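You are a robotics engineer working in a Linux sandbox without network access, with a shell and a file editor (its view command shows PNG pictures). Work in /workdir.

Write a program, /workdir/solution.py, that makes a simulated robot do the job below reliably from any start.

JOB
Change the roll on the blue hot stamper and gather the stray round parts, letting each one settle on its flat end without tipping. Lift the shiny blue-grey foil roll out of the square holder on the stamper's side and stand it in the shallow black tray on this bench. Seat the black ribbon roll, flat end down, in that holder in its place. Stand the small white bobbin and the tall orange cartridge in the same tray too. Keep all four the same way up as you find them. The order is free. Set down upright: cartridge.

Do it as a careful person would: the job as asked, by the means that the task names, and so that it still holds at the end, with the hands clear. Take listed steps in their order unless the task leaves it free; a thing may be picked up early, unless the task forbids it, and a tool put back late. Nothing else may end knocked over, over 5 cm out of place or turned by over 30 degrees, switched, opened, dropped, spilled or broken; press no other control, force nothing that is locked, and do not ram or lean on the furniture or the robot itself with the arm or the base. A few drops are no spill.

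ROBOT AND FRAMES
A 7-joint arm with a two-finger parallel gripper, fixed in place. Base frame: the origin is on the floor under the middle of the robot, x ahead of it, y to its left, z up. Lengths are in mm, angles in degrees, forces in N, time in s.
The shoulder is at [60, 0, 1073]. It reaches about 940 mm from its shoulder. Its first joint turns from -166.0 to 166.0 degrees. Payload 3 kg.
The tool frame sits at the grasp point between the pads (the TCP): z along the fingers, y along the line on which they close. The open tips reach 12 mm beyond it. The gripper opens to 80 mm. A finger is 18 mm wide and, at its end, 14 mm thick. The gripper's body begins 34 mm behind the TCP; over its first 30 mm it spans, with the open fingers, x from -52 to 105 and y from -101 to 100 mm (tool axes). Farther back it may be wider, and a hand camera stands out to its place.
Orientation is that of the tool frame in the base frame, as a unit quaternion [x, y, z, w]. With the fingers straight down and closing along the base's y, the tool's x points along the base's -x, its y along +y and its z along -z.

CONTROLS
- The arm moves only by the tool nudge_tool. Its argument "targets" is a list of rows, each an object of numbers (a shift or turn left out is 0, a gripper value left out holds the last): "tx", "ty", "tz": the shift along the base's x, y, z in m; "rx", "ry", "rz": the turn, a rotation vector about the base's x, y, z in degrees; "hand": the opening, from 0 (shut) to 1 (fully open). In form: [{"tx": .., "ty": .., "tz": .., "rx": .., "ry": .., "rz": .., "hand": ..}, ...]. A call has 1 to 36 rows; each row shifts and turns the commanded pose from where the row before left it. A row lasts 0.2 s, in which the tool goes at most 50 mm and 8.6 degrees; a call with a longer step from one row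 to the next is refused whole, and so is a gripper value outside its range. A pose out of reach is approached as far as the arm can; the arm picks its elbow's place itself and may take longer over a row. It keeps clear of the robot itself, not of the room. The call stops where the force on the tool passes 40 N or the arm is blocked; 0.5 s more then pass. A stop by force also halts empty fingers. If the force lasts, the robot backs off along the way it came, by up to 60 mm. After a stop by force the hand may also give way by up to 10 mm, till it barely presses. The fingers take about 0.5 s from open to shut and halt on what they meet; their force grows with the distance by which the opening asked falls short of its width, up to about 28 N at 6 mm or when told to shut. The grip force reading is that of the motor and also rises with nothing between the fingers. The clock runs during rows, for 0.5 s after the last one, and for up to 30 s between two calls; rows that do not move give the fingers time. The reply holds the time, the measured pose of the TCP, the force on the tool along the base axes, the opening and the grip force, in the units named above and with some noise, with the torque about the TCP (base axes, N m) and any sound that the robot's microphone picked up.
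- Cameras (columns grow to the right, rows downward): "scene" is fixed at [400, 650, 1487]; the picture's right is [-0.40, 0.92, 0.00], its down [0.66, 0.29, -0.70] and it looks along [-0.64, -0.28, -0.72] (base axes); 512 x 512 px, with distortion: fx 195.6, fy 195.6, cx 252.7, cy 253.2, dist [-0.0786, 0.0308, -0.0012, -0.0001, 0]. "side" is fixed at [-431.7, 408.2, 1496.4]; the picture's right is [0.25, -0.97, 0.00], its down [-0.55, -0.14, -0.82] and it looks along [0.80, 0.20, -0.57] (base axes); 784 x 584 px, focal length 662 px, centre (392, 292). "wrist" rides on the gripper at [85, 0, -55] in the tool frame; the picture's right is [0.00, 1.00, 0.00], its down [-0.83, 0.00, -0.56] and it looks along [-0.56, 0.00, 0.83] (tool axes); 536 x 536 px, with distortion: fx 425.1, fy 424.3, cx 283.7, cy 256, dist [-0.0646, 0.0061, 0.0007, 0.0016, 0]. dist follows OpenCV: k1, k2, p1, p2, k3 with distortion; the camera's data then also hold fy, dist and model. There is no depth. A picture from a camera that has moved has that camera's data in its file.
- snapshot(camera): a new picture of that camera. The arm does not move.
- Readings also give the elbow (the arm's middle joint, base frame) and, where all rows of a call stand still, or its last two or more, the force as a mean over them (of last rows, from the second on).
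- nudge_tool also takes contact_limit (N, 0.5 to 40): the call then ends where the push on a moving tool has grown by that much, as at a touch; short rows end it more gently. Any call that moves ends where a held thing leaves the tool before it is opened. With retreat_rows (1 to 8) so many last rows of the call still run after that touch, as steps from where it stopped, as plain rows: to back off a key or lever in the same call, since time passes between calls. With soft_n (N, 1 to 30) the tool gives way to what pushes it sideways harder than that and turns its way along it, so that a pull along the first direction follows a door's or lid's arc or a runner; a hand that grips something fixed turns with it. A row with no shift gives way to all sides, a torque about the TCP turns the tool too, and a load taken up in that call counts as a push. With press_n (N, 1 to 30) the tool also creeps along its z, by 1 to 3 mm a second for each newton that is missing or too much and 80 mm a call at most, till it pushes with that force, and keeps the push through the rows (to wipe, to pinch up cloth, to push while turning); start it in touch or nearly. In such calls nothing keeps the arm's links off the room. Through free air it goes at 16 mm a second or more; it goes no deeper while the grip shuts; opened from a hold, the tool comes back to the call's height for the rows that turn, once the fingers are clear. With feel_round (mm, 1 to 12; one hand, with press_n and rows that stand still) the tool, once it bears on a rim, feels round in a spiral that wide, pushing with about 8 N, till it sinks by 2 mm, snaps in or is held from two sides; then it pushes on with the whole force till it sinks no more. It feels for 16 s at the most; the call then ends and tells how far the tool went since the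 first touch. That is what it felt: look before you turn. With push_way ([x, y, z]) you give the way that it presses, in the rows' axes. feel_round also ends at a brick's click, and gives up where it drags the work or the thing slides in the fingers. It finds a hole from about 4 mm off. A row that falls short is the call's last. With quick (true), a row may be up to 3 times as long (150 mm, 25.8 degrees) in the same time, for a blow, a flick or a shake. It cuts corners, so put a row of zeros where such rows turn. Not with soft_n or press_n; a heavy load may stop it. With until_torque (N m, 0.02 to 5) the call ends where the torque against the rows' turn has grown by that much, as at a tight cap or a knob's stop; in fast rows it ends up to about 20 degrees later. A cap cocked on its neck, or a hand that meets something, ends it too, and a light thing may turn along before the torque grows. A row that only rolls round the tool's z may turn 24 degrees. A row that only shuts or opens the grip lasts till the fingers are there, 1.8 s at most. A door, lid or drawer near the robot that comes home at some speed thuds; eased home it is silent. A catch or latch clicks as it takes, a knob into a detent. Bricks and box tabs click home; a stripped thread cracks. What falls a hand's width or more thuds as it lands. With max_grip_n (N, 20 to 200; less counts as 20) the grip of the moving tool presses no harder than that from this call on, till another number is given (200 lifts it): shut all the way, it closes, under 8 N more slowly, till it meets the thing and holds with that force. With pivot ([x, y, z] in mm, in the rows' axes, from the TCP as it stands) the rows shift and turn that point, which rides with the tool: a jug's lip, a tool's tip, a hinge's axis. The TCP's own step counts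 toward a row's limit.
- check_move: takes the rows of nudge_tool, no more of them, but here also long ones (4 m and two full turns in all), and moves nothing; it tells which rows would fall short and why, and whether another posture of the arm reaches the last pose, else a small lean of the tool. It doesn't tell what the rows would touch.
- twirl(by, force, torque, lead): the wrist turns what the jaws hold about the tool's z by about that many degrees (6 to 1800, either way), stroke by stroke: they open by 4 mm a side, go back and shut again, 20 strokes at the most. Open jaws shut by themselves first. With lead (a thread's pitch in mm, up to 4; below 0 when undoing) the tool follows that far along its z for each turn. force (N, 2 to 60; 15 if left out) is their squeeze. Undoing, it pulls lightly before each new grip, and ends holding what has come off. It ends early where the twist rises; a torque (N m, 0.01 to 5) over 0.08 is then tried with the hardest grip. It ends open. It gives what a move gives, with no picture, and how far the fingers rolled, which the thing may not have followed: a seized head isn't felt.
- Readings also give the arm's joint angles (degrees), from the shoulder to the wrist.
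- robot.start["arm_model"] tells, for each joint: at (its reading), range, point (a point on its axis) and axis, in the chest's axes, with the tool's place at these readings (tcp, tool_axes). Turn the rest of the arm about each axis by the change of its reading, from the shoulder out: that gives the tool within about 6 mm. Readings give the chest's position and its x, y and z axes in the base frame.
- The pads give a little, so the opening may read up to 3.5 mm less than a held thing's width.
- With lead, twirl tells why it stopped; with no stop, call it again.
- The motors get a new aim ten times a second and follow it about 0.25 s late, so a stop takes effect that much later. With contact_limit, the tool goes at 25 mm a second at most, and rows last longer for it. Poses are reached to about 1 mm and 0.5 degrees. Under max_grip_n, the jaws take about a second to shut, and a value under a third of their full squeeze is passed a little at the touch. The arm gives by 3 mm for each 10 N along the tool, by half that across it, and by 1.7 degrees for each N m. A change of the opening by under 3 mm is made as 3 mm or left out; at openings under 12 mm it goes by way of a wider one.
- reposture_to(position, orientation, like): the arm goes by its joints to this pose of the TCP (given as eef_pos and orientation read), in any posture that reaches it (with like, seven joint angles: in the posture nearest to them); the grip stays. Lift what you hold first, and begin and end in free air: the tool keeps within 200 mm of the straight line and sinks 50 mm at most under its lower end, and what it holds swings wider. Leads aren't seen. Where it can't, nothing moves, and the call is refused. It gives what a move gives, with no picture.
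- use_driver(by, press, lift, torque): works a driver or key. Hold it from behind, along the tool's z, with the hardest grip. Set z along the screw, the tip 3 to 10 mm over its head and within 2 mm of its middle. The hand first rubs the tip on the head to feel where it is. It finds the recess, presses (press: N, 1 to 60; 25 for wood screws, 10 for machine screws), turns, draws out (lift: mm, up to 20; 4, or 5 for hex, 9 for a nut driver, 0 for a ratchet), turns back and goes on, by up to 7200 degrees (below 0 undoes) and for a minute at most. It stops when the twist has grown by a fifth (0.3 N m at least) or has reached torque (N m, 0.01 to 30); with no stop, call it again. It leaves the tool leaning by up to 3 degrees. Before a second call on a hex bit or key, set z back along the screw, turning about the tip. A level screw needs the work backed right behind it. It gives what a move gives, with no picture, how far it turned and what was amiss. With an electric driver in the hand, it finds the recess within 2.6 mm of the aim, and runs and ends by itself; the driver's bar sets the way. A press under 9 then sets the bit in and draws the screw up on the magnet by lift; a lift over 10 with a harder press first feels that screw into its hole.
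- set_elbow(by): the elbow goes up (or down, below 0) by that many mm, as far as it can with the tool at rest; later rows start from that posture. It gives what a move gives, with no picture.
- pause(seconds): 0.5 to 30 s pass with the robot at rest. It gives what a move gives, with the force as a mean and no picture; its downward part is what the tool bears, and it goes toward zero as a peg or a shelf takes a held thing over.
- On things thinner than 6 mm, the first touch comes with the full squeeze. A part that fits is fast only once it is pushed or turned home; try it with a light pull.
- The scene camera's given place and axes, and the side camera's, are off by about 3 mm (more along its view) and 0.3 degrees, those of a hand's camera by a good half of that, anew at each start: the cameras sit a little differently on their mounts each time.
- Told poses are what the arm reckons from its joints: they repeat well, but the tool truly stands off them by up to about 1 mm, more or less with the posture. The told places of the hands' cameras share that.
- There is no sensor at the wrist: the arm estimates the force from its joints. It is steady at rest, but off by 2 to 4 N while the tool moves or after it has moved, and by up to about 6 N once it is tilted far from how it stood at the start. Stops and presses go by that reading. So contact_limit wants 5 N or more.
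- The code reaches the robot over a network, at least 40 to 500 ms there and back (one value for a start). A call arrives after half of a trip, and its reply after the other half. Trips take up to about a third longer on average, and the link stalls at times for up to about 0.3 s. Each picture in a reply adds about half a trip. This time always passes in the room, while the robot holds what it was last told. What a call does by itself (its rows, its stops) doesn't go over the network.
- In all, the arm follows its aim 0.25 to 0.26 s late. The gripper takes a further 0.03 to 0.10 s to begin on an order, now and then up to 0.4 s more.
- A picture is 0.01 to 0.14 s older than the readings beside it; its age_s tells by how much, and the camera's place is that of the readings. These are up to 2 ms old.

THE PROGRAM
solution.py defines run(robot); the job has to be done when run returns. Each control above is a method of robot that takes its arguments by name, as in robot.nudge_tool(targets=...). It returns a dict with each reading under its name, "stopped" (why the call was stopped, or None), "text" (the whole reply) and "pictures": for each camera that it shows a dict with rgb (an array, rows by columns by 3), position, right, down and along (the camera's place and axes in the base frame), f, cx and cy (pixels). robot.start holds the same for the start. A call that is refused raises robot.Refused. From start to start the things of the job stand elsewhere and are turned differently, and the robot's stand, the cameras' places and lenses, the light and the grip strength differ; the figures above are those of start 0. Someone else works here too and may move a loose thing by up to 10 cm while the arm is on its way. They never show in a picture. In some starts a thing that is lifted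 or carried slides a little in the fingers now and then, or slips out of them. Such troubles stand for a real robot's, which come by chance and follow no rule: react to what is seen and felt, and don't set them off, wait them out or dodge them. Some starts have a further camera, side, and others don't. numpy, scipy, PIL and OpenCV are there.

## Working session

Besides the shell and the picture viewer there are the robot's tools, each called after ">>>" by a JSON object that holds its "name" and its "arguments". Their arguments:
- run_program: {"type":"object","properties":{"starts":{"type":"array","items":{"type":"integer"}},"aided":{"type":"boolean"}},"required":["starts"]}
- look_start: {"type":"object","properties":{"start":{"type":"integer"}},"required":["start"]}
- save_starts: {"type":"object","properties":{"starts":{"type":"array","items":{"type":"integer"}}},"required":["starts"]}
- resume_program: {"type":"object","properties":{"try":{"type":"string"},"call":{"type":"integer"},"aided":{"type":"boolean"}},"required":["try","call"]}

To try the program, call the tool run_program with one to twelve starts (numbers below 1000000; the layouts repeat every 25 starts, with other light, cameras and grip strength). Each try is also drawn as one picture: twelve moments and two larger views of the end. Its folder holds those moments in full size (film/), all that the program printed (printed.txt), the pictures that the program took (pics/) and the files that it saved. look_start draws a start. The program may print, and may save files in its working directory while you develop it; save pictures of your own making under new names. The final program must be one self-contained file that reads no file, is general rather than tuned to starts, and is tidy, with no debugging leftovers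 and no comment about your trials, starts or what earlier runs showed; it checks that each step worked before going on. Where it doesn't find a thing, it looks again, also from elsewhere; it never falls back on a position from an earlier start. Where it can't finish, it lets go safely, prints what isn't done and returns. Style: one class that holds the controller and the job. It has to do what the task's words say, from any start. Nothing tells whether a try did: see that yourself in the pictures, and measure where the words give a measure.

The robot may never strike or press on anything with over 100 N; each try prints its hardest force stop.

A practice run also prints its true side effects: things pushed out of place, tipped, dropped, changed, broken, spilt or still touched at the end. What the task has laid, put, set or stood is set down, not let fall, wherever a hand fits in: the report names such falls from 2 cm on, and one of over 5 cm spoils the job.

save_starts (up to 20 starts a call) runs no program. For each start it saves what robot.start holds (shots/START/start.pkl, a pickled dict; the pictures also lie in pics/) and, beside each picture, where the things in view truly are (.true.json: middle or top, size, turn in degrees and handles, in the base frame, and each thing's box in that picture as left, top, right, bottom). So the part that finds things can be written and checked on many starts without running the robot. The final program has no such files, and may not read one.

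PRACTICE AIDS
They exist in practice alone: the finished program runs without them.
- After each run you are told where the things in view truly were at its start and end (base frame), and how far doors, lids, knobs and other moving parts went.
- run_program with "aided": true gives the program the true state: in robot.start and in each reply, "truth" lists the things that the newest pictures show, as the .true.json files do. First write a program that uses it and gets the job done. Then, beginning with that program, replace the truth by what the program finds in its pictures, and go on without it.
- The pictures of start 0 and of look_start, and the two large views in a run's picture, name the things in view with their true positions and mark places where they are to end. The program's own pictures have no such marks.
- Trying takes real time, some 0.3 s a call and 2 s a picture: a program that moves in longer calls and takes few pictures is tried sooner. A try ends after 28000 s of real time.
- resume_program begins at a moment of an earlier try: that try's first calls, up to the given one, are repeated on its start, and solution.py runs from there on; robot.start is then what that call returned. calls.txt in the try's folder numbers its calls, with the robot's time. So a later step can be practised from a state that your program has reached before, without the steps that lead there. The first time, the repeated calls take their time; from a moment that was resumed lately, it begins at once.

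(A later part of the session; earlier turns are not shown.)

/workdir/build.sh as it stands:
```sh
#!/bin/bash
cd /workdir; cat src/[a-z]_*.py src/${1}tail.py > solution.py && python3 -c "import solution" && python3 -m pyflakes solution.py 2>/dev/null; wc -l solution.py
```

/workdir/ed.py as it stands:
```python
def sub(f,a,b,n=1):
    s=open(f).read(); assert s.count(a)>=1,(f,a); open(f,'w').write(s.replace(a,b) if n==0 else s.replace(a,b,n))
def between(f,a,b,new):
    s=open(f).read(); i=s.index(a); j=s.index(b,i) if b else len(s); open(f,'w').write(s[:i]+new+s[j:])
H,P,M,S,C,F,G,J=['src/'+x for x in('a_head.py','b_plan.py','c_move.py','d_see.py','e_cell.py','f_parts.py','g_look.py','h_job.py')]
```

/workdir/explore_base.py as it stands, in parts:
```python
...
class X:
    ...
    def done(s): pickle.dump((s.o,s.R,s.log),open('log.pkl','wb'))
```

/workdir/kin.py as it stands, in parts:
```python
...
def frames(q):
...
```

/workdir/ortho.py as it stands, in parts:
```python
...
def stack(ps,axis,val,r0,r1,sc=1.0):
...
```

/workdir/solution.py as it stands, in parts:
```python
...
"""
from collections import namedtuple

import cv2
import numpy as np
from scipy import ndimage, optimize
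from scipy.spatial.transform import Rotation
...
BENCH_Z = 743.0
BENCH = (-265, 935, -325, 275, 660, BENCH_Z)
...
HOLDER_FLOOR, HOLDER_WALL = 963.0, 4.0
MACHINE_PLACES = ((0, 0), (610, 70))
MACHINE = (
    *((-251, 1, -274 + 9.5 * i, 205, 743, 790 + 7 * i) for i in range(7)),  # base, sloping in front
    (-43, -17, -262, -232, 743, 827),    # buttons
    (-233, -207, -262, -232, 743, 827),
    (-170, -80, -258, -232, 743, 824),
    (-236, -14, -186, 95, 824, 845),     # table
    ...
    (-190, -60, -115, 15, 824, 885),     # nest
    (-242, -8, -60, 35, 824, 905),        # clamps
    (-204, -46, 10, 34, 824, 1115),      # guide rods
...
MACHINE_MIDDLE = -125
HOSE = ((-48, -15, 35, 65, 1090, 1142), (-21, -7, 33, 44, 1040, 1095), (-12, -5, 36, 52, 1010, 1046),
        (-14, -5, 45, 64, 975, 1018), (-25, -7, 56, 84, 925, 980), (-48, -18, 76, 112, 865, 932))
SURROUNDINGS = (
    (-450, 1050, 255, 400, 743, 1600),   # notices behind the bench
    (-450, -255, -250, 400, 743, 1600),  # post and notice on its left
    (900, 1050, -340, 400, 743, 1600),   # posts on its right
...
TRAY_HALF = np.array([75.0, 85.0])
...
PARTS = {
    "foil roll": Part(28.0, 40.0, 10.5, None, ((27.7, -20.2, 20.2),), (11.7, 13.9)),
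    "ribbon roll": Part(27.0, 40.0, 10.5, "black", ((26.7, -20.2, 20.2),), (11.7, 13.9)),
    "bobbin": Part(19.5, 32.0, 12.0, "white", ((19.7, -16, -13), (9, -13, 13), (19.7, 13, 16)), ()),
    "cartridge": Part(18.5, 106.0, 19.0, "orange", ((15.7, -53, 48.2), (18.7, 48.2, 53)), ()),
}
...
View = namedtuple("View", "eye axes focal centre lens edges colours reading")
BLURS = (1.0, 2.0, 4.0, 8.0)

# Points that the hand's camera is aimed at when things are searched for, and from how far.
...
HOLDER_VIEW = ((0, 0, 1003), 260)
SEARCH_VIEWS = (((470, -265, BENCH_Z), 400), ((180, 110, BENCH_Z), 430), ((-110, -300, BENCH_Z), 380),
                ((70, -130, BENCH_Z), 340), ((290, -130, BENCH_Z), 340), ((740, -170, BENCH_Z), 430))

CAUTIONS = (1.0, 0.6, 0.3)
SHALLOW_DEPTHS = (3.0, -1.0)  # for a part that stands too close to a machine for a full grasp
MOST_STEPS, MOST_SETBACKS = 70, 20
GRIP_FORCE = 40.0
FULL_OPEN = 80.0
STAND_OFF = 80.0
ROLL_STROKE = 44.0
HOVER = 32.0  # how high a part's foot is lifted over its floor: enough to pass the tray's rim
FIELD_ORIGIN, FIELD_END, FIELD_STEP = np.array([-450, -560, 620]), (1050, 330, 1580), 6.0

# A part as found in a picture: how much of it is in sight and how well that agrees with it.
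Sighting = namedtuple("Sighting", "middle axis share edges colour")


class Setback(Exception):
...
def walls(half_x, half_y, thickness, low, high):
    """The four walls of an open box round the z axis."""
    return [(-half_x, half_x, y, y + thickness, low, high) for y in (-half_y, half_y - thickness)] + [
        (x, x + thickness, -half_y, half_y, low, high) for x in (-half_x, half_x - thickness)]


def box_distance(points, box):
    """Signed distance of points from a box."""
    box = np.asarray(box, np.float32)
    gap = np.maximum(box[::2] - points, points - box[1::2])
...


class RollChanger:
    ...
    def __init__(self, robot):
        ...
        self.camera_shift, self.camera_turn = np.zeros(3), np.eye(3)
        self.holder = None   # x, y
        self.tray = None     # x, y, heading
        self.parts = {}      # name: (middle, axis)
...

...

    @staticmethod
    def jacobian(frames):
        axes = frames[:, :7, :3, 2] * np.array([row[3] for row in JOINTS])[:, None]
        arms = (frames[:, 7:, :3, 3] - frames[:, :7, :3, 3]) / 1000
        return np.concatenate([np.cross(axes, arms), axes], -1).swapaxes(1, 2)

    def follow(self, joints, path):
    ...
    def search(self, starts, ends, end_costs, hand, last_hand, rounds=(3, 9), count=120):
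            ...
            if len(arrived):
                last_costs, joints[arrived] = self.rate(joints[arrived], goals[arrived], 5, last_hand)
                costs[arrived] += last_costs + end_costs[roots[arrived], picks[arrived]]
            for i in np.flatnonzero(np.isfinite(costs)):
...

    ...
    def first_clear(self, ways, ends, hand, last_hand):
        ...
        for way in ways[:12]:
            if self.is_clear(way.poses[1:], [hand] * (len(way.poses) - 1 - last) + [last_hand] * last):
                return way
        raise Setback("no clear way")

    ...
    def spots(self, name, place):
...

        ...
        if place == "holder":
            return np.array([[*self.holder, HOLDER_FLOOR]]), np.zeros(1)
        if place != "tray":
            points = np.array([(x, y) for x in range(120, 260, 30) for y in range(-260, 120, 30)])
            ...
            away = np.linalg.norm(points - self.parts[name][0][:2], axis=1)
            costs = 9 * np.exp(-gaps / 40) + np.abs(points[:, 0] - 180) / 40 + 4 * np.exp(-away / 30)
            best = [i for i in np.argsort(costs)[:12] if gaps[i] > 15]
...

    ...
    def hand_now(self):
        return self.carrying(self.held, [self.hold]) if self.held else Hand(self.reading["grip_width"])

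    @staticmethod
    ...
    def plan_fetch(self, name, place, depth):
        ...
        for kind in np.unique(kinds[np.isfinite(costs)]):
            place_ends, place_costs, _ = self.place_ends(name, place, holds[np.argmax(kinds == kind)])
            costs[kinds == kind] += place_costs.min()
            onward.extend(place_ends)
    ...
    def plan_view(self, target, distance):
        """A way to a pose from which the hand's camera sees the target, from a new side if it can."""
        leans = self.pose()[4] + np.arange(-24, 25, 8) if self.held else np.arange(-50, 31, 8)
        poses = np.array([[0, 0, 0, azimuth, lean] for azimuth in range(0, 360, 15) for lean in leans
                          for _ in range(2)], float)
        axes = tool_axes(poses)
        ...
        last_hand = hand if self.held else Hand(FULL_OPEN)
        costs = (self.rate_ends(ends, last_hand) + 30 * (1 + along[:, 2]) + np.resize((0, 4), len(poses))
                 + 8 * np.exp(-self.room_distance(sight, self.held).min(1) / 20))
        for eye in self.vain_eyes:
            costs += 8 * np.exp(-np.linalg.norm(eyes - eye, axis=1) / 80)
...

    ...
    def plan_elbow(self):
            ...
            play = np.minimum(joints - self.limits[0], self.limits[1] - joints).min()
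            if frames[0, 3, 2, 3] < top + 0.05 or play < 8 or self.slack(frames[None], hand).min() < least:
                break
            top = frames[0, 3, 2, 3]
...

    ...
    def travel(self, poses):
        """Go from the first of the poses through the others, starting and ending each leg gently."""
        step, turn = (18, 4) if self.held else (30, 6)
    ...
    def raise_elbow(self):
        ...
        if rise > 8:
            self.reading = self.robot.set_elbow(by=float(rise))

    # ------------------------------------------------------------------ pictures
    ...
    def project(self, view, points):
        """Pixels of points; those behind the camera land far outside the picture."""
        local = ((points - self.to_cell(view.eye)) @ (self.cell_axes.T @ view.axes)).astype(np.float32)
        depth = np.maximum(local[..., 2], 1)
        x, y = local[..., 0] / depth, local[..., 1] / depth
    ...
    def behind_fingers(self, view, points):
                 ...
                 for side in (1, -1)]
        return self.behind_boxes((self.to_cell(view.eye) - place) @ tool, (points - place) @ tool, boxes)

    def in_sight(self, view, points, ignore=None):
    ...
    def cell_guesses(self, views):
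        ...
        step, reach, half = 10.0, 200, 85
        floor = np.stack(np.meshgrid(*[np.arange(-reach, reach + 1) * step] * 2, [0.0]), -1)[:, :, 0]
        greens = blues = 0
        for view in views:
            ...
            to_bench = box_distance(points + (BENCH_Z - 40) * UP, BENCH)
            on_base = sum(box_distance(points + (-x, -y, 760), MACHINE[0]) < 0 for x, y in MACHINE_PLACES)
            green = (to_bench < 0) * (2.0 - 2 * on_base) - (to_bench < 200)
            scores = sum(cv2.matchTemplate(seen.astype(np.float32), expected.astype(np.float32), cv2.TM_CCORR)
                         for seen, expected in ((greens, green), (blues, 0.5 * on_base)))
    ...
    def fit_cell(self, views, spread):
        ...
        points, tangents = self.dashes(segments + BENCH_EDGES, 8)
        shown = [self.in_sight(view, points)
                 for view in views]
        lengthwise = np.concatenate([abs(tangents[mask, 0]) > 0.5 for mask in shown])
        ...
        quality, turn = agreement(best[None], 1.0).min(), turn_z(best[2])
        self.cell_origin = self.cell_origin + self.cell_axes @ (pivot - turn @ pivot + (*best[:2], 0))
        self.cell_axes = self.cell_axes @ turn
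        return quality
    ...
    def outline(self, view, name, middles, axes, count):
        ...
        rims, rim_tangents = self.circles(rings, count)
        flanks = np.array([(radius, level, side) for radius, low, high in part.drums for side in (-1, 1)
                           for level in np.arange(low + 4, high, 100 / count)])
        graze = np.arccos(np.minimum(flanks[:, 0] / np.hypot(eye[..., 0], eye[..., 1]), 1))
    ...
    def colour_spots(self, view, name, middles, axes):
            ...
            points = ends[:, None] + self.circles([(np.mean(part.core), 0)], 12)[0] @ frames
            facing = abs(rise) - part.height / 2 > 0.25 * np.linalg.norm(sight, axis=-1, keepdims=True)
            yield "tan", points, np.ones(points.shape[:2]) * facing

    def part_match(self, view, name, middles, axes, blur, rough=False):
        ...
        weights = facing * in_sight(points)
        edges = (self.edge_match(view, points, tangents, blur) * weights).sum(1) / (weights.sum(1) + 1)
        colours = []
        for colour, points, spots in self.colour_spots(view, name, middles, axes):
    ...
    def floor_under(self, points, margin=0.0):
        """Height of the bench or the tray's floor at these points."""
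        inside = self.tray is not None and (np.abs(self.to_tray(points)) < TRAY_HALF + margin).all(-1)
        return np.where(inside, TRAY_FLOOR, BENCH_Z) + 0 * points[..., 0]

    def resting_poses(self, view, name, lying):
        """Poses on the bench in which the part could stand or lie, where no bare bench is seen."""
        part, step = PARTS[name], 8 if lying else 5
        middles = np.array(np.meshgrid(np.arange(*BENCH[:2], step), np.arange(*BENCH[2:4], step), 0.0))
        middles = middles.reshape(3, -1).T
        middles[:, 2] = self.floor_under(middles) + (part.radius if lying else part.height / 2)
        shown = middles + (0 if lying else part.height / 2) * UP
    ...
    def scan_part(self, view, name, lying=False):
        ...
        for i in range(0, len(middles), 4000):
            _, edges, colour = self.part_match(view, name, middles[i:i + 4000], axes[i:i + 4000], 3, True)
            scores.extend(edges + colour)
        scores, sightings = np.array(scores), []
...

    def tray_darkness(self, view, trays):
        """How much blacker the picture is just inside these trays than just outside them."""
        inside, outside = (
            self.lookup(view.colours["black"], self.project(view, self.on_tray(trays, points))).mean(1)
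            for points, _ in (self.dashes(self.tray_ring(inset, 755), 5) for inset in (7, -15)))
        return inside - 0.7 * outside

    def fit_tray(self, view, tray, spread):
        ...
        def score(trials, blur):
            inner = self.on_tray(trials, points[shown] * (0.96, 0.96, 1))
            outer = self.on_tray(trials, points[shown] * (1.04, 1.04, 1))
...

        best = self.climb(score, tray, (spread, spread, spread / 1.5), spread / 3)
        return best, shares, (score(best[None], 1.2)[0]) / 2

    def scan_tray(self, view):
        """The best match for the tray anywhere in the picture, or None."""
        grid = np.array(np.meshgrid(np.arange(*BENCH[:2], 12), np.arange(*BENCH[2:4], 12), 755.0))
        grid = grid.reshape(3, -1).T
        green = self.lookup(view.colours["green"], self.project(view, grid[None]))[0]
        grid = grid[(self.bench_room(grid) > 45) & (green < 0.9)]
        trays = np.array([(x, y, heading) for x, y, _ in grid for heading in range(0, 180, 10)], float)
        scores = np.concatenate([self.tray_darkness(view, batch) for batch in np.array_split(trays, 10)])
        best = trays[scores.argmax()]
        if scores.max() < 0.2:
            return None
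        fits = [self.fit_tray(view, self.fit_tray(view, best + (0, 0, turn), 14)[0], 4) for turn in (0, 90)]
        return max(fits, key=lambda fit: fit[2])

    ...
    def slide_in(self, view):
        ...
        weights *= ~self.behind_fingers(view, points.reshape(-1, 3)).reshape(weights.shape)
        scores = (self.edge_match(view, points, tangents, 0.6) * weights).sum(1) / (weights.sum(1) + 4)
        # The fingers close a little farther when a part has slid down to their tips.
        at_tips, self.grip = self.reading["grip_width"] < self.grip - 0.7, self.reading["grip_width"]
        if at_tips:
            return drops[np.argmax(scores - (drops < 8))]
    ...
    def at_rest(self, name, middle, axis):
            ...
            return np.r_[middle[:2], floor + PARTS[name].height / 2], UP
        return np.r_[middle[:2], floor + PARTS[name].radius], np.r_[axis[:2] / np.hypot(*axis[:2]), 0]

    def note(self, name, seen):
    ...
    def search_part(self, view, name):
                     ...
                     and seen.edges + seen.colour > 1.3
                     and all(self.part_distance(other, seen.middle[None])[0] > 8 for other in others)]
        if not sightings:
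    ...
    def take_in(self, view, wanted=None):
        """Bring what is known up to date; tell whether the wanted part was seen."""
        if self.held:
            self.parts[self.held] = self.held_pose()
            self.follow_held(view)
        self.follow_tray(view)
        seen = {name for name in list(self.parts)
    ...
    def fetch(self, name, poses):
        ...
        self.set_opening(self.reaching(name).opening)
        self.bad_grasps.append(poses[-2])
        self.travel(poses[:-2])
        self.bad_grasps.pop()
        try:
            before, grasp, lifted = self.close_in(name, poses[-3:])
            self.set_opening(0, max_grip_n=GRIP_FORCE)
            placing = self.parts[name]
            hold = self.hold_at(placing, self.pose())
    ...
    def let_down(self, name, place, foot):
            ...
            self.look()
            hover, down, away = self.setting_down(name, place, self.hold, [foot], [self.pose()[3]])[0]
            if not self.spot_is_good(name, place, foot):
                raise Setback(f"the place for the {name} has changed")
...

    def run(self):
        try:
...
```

```bash
cd /workdir && cat > /tmp/tidy.py <<'E'
import sys; sys.path.insert(0,'/workdir')
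from ed import *
sub(H,"from scipy import ndimage, optimize","from scipy import ndimage")
sub(H,"from collections import namedtuple\n","from collections import namedtuple\nfrom contextlib import suppress\n")
between(H,"HOSE = (","SURROUNDINGS","""HOSE = (
    (-48, -15, 35, 65, 1090, 1142), (-21, -7, 33, 44, 1040, 1095), (-12, -5, 36, 52, 1010, 1046),
    (-14, -5, 45, 64, 975, 1018), (-25, -7, 56, 84, 925, 980), (-48, -18, 76, 112, 865, 932),
)
""")
between(H,"SEARCH_VIEWS = (","\nCAUTIONS","""SEARCH_VIEWS = (
    ((470, -265, BENCH_Z), 400), ((180, 110, BENCH_Z), 430), ((-110, -300, BENCH_Z), 380),
    ((70, -130, BENCH_Z), 340), ((290, -130, BENCH_Z), 340), ((740, -170, BENCH_Z), 430),
)
""")
between(H,"    return [(-half_x, half_x, y, y + thickness","\n\ndef box_distance","""    return [
        *((-half_x, half_x, y, y + thickness, low, high) for y in (-half_y, half_y - thickness)),
        *((x, x + thickness, -half_y, half_y, low, high) for x in (-half_x, half_x - thickness)),
    ]
""")
sub(H,"(-242, -8, -60, 35, 824, 905),        # clamps","(-242, -8, -60, 35, 824, 905),       # clamps")
sub(H,"""# A part as found in a picture: how much of it is in sight and how well that agrees with it.
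Sighting = namedtuple("Sighting", "middle axis share edges colour")

""","")
sub(H,"BLURS = (1.0, 2.0, 4.0, 8.0)\n","""# A part as found in a picture: how much of it is in sight and how well that agrees with it.
Sighting = namedtuple("Sighting", "middle axis share edges colour")
BLURS = (1.0, 2.0, 4.0, 8.0)  # pixels
""")
sub(H,"CAUTIONS = (1.0, 0.6, 0.3)\n","CAUTIONS = (1.0, 0.6, 0.3)    # shares of the margins with which a plan is sought, in turn\n")
sub(H,"MOST_STEPS, MOST_SETBACKS = 70, 20\n","MOST_STEPS, MOST_SETBACKS = 70, 20  # in all, and for one part\n")
sub(H,"STAND_OFF = 80.0\nROLL_STROKE = 44.0\n","STAND_OFF = 80.0    # from where the hand goes straight in to a grasp\nROLL_STROKE = 44.0  # how far the fingertips draw across a lying part to roll it\n")
sub(H,"HOVER = 32.0  # how high a part's foot is lifted over its floor: enough to pass the tray's rim","HOVER = 32.0        # how high a part's foot is lifted: enough to pass the tray's rim")
sub(H,"self.holder = None   # x, y\n","self.holder = None   # x, y of the foil roll as it was seen standing in the holder\n")

sub(P,"""                last_costs, joints[arrived] = self.rate(joints[arrived], goals[arrived], 5, last_hand)
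                costs[arrived] += last_costs + end_costs""","""                rest, joints[arrived] = self.rate(joints[arrived], goals[arrived], 5, last_hand)
                costs[arrived] += rest + end_costs""")
sub(P,"""            if self.is_clear(way.poses[1:], [hand] * (len(way.poses) - 1 - last) + [last_hand] * last):
""","""            hands = [hand] * (len(way.poses) - 1 - last) + [last_hand] * last
            if self.is_clear(way.poses[1:], hands):
""")
sub(P,"costs = 9 * np.exp(-gaps / 40) + np.abs(points[:, 0] - 180) / 40 + 4 * np.exp(-away / 30)","costs = 9 * np.exp(-gaps / 40) + abs(points[:, 0] - 180) / 40 + 4 * np.exp(-away / 30)")
sub(P,"""        return self.carrying(self.held, [self.hold]) if self.held else Hand(self.reading["grip_width"])
""","""        if self.held:
            return self.carrying(self.held, [self.hold])
        return Hand(self.reading["grip_width"])
""")
sub(P,"""            place_ends, place_costs, _ = self.place_ends(name, place, holds[np.argmax(kinds == kind)])
""","""            hold = holds[np.argmax(kinds == kind)]
            place_ends, place_costs, _ = self.place_ends(name, place, hold)
""")
sub(P,"A way to a pose from which the hand's camera sees the target, from a new side if it can.","A way to a pose from which the hand's camera sees the target, best from a new side.")
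sub(P,"""        poses = np.array([[0, 0, 0, azimuth, lean] for azimuth in range(0, 360, 15) for lean in leans
                          for _ in range(2)], float)""","""        poses = np.array([[0, 0, 0, azimuth, lean] for azimuth in range(0, 360, 15)
                          for lean in leans for _ in range(2)], float)""")
sub(P,"""        costs = (self.rate_ends(ends, last_hand) + 30 * (1 + along[:, 2]) + np.resize((0, 4), len(poses))
                 + 8 * np.exp(-self.room_distance(sight, self.held).min(1) / 20))""","""        costs = (self.rate_ends(ends, last_hand) + 30 * (1 + along[:, 2])
                 + np.resize((0, 4), len(poses))
                 + 8 * np.exp(-self.room_distance(sight, self.held).min(1) / 20))""")
sub(P,"""            if frames[0, 3, 2, 3] < top + 0.05 or play < 8 or self.slack(frames[None], hand).min() < least:
""","""            room = self.slack(frames[None], hand).min()
            if frames[0, 3, 2, 3] < top + 0.05 or play < 8 or room < least:
""")
sub(P,"""            return np.array([[*self.holder, HOLDER_FLOOR]]), np.zeros(1)
""","""            middle = (0.0, 0.0) if self.holder is None else self.holder
            return np.array([[*middle, HOLDER_FLOOR]]), np.zeros(1)
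""")
sub(M,"Go from the first of the poses through the others, starting and ending each leg gently.","Go from the first pose through the others, starting and ending each leg gently.")
sub(M,"""            self.reading = self.robot.set_elbow(by=float(rise))
""","""            with suppress(self.robot.Refused):
                self.reading = self.robot.set_elbow(by=float(rise))
""")
sub(S,"""        local = ((points - self.to_cell(view.eye)) @ (self.cell_axes.T @ view.axes)).astype(np.float32)
""","""        axes = self.cell_axes.T @ view.axes
        local = ((points - self.to_cell(view.eye)) @ axes).astype(np.float32)
""")
sub(S,"""        return self.behind_boxes((self.to_cell(view.eye) - place) @ tool, (points - place) @ tool, boxes)
""","""        eye = (self.to_cell(view.eye) - place) @ tool
        return self.behind_boxes(eye, (points - place) @ tool, boxes)
""")
sub(C,"""        floor = np.stack(np.meshgrid(*[np.arange(-reach, reach + 1) * step] * 2, [0.0]), -1)[:, :, 0]
""","""        ticks = np.arange(-reach, reach + 1) * step
        floor = np.stack(np.meshgrid(ticks, ticks, [0.0]), -1)[:, :, 0]
""")
sub(C,"""            on_base = sum(box_distance(points + (-x, -y, 760), MACHINE[0]) < 0 for x, y in MACHINE_PLACES)
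""","""            on_base = sum(box_distance(points + (-x, -y, 760), MACHINE[0]) < 0
                          for x, y in MACHINE_PLACES)
""")
sub(C,"cv2.matchTemplate(seen.astype(np.float32), expected.astype(np.float32), cv2.TM_CCORR)","cv2.matchTemplate(np.float32(seen), np.float32(expected), cv2.TM_CCORR)")
sub(C,"""        self.cell_origin = self.cell_origin + self.cell_axes @ (pivot - turn @ pivot + (*best[:2], 0))
""","""        shift = pivot - turn @ pivot + (*best[:2], 0)
        self.cell_origin = self.cell_origin + self.cell_axes @ shift
""")
sub(C,"""        shown = [self.in_sight(view, points)
                 for view in views]""","""        shown = [self.in_sight(view, points) for view in views]""")
sub(F,"""        flanks = np.array([(radius, level, side) for radius, low, high in part.drums for side in (-1, 1)
                           for level in np.arange(low + 4, high, 100 / count)])""","""        flanks = np.array([(radius, level, side) for radius, low, high in part.drums
                           for side in (-1, 1) for level in np.arange(low + 4, high, 100 / count)])""")
sub(F,"""            facing = abs(rise) - part.height / 2 > 0.25 * np.linalg.norm(sight, axis=-1, keepdims=True)
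""","""            distance = np.linalg.norm(sight, axis=-1, keepdims=True)
            facing = abs(rise) - part.height / 2 > 0.25 * distance
""")
sub(F,"""        edges = (self.edge_match(view, points, tangents, blur) * weights).sum(1) / (weights.sum(1) + 1)
""","""        match = self.edge_match(view, points, tangents, blur)
        edges = (match * weights).sum(1) / (weights.sum(1) + 1)
""")
sub(F,"""        inside = self.tray is not None and (np.abs(self.to_tray(points)) < TRAY_HALF + margin).all(-1)
""","""        inside = self.tray is not None and (abs(self.to_tray(points)) < TRAY_HALF + margin).all(-1)
""")
sub(F,"""        middles = np.array(np.meshgrid(np.arange(*BENCH[:2], step), np.arange(*BENCH[2:4], step), 0.0))
        middles = middles.reshape(3, -1).T
""","""        middles = self.bench_grid(step, 0.0)
""")
sub(F,"""    def resting_poses(""","""    @staticmethod
    def bench_grid(step, level):
        grid = np.meshgrid(np.arange(*BENCH[:2], step), np.arange(*BENCH[2:4], step), level)
        return np.array(grid).reshape(3, -1).T

    def resting_poses(""")
sub(F,"""        grid = np.array(np.meshgrid(np.arange(*BENCH[:2], 12), np.arange(*BENCH[2:4], 12), 755.0))
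        grid = grid.reshape(3, -1).T
""","""        grid = self.bench_grid(12, 755.0)
""")
sub(F,"""            _, edges, colour = self.part_match(view, name, middles[i:i + 4000], axes[i:i + 4000], 3, True)
""","""            batch = slice(i, i + 4000)
            _, edges, colour = self.part_match(view, name, middles[batch], axes[batch], 3, True)
""")
sub(F,"""    def tray_darkness(self, view, trays):
        \"\"\"How much blacker the picture is just inside these trays than just outside them.\"\"\"
        inside, outside = (
            self.lookup(view.colours["black"], self.project(view, self.on_tray(trays, points))).mean(1)
            for points, _ in (self.dashes(self.tray_ring(inset, 755), 5) for inset in (7, -15)))
""","""    def blackness(self, view, trays, points):
        \"\"\"The share of these points of the tray's frame that look black, for a batch of trays.\"\"\"
        pixels = self.project(view, self.on_tray(trays, points))
        return self.lookup(view.colours["black"], pixels).mean(1)

    def tray_darkness(self, view, trays):
        \"\"\"How much blacker the picture is just inside these trays than just outside them.\"\"\"
        inside, outside = (self.blackness(view, trays, self.dashes(self.tray_ring(inset, 755), 5)[0])
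                           for inset in (7, -15))
""".replace("""(self.blackness(view, trays, self.dashes(self.tray_ring(inset, 755), 5)[0])
                           for inset in (7, -15))""","""(self.blackness(view, trays, ring) for ring in rings)""").replace("        inside, outside = (self.blackness","        rings = [self.dashes(self.tray_ring(inset, 755), 5)[0] for inset in (7, -15)]\n        inside, outside = (self.blackness"))
between(F,"            inner = self.on_tray(trials","        best = self.climb(score, tray","""            inner, outer = (self.blackness(view, trials, points[shown] * (size, size, 1))
                            for size in (0.96, 1.04))
            straying = (((trials - tray) / spread) ** 2).sum(1)
            return match(trials, blur) + inner - outer - 0.02 * straying

""")
sub(F,"return best, shares, (score(best[None], 1.2)[0]) / 2","return best, shares, score(best[None], 1.2)[0] / 2")
between(F,"        trays = np.array([(x, y, heading)","        best = trays[","""        trays = np.array([(x, y, heading) for x, y, _ in grid for heading in range(0, 180, 10)])
        scores = np.concatenate([self.tray_darkness(view, batch)
                                 for batch in np.array_split(trays, 10)])
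""")
sub(F,"""        fits = [self.fit_tray(view, self.fit_tray(view, best + (0, 0, turn), 14)[0], 4) for turn in (0, 90)]
        return max(fits, key=lambda fit: fit[2])""","""        rough = [self.fit_tray(view, best + (0, 0, turn), 14)[0] for turn in (0, 90)]
        return max((self.fit_tray(view, tray, 4) for tray in rough), key=lambda fit: fit[2])""")
sub(G,"""        scores = (self.edge_match(view, points, tangents, 0.6) * weights).sum(1) / (weights.sum(1) + 4)
""","""        match = self.edge_match(view, points, tangents, 0.6)
        scores = (match * weights).sum(1) / (weights.sum(1) + 4)
""")
sub(G,"""        at_tips, self.grip = self.reading["grip_width"] < self.grip - 0.7, self.reading["grip_width"]
""","""        at_tips = self.reading["grip_width"] < self.grip - 0.7
        self.grip = self.reading["grip_width"]
""")
sub(G,"""        return np.r_[middle[:2], floor + PARTS[name].radius], np.r_[axis[:2] / np.hypot(*axis[:2]), 0]
""","""        level_axis = np.r_[axis[:2] / np.hypot(*axis[:2]), 0]
        return np.r_[middle[:2], floor + PARTS[name].radius], level_axis
""")
sub(G,"""                     and all(self.part_distance(other, seen.middle[None])[0] > 8 for other in others)]""","""                     and all(self.part_distance(other, seen.middle[None]) > 8 for other in others)]""")
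sub(J,"""            hover, down, away = self.setting_down(name, place, self.hold, [foot], [self.pose()[3]])[0]
""","""            azimuth = self.pose()[3]
            hover, down, away = self.setting_down(name, place, self.hold, [foot], [azimuth])[0]
""")
sub(J,"""        self.bad_grasps.append(poses[-2])
        self.travel(poses[:-2])
        self.bad_grasps.pop()
""","""        try:
            self.travel(poses[:-2])
        except Setback:
            self.bad_grasps.append(poses[-2])
            raise
""")
between(J,"    def run(self):",None,'''    def work(self):
        """Move parts till a last look at all of them shows nothing more that can be done."""
        self.find_cell()
        if self.unsure:
            self.survey()
        checked = False
        for _ in range(MOST_STEPS):
            if self.held or self.ready():
                self.step()
                checked = False
            elif checked:
                break
            else:
                self.unsure.update(PARTS, ["tray"])
                self.survey()
                checked = True

    def report(self):
        for name, place in GOALS.items():
            if not self.is_done(name):
                print(f"Not done: the {name} has not been set in the {place}.")
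            elif name in self.unsure:
                print(f"Not confirmed: the {name} was set in the {place} but not seen there again.")
        if not self.pending() and not self.unsure.intersection(PARTS):
            print("Done: the ribbon roll is in the holder and the other three stand in the tray.")

    def run(self):
        try:
            self.work()
        except (Setback, self.robot.Refused) as reason:
            print(f"Stopped: {reason}.")
        if self.held:
            with suppress(Setback, self.robot.Refused):
                self.let_go_anyhow()
        self.report()
''')
E
python3 /tmp/tidy.py && ./build.sh && awk 'length>100{print FILENAME":"FNR": "$0}' src/[a-h]_*.py; grep -n "\n\n\n\n" solution.py | head; sed -n 105,140p solution.py; cat parttest.py | head -30; cat celltest.py | head -30
```

```text
1741 solution.py
TIPPING_MARGIN = 5.0  # kept from the standing cartridge on top of these
# The robot's own body in the base frame: upright capsules (x, y, z0, z1, radius) and its plate.
BODY_CAPSULES = ((60, 0, 740, 1073, 100), (-160, 165, 740, 1600, 45))
BODY_PLATE = (-200, 170, -135, 235, 600, 745)

# What the hand is like on a stretch: its opening, a part that is no obstacle to it, and the
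# spheres that wrap what it carries.
Hand = namedtuple("Hand", "opening ignore load", defaults=(None, None))
# A way through tool poses, the posture in which it ends, and which start and end it joins.
Way = namedtuple("Way", "cost poses joints start end")
# A picture: its camera's place and axes in the base frame, its lens, its edges and colours, and
# the readings beside it if it is the hand camera's.
View = namedtuple("View", "eye axes focal centre lens edges colours reading")
# A part as found in a picture: how much of it is in sight and how well that agrees with it.
Sighting = namedtuple("Sighting", "middle axis share edges colour")
BLURS = (1.0, 2.0, 4.0, 8.0)  # pixels

# Points that the hand's camera is aimed at when things are searched for, and from how far.
OVERVIEW = ((180, -90, BENCH_Z), 520)
HOLDER_VIEW = ((0, 0, 1003), 260)
SEARCH_VIEWS = (
    ((470, -265, BENCH_Z), 400), ((180, 110, BENCH_Z), 430), ((-110, -300, BENCH_Z), 380),
    ((70, -130, BENCH_Z), 340), ((290, -130, BENCH_Z), 340), ((740, -170, BENCH_Z), 430),
)

CAUTIONS = (1.0, 0.6, 0.3)    # shares of the margins with which a plan is sought, in turn
SHALLOW_DEPTHS = (3.0, -1.0)  # for a part that stands too close to a machine for a full grasp
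MOST_STEPS, MOST_SETBACKS = 70, 20  # in all, and for one part
GRIP_FORCE = 40.0
FULL_OPEN = 80.0
STAND_OFF = 80.0    # from where the hand goes straight in to a grasp
ROLL_STROKE = 44.0  # how far the fingertips draw across a lying part to roll it
HOVER = 32.0        # how high a part's foot is lifted: enough to pass the tray's rim
FIELD_ORIGIN, FIELD_END, FIELD_STEP = np.array([-450, -560, 620]), (1050, 330, 1580), 6.0


from dev import *
rows=[]
for r in runs(sys.argv[1]):
    B={}; tray=None
    for c,v,e in runviews(r):
        for n,t in e['T'].items():
            if n=='tray': c.tray=np.r_[t['c'][:2],t['yaw']]
            else: c.parts[n]=(t['c'],UP); c.unsure.discard(n)
        for n,t in e['T'].items():
            if n==c.held or t.get('tilt',0)>5: continue
            t0=time.time()
            if n=='tray':
                f=c.fit_tray(v,c.tray+c.random.uniform(-3,3,3)*(1,1,.5),5); d=f[0]-c.tray; rows.append(('track',r,e['tag'],n,np.hypot(*d[:2]),min(f[1]),f[2],max(f[1]),time.time()-t0)); t0=time.time()
                f=c.fit_tray(v,c.tray+np.r_[turn_z(c.random.uniform(0,360))[:2,0]*c.random.uniform(25,100),0],5); rows.append(('wrong',r,e['tag'],n,0,min(f[1]),f[2],max(f[1]),time.time()-t0)); t0=time.time()
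                f=c.scan_tray(v)
                if f: d=f[0]-c.tray; rows.append(('scan',r,e['tag'],n,np.hypot(*d[:2])+abs(wrap(d[2],180)),min(f[1]),f[2],max(f[1]),time.time()-t0))
            else:
                f=c.fit_part(v,n,t['c']+c.random.uniform(-3,3,3)*(1,1,0),UP,6); rows.append(('track',r,e['tag'],n,np.linalg.norm((f.middle-t['c'])[:2]),*f[2:],time.time()-t0)); t0=time.time()
                f=c.fit_part(v,n,t['c']+turn_z(c.random.uniform(0,360))[:,0]*c.random.uniform(25,100),UP,6); rows.append(('wrong',r,e['tag'],n,0,*f[2:],time.time()-t0))
        for n in c.parts:
            if n==c.held: continue
            t0=time.time(); f=c.scan_part(v,n)
            if f: rows.append(('scan',r,e['tag'],n,np.linalg.norm((f.middle-c.parts[n][0])[:2]),*f[2:],time.time()-t0))
pickle.dump(rows,open(sys.argv[2],'wb'))
from dev import *
def err(c,s):
    o,R=cell(s); P=np.array([[0,0,0],[400,-200,0.]]); d=c.to_cell(P@R.T+o)-P
    return np.r_[d[:,:2].ravel(),np.degrees(np.arctan2(*(R.T@c.cell_axes)[1::-1,0]))]
for s in eval(sys.argv[1]):
    c=mk(s,False); t=time.time(); ok=calib(c); V=[c.make_view(c.robot.start['pictures'][k],k) for k in ('wrist','scene')]
    G=c.cell_guesses(V); _,o,h=G[0]; c.cell_origin,c.cell_axes=o,turn_z(h); e0=err(c,s)
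    rival=[g[0] for g in G if abs(wrap(g[2]-h))>20][:1]
    q=c.fit_cell(V[:1],25)
    print(s,ok,int(G[0][0]),[int(r) for r in rival],e0.round(0),'%.2f'%q,err(c,s),'%.1fs'%(time.time()-t))grep: warning: stray \ before n
grep: warning: stray \ before n
grep: warning: stray \ before n
grep: warning: stray \ before n
```

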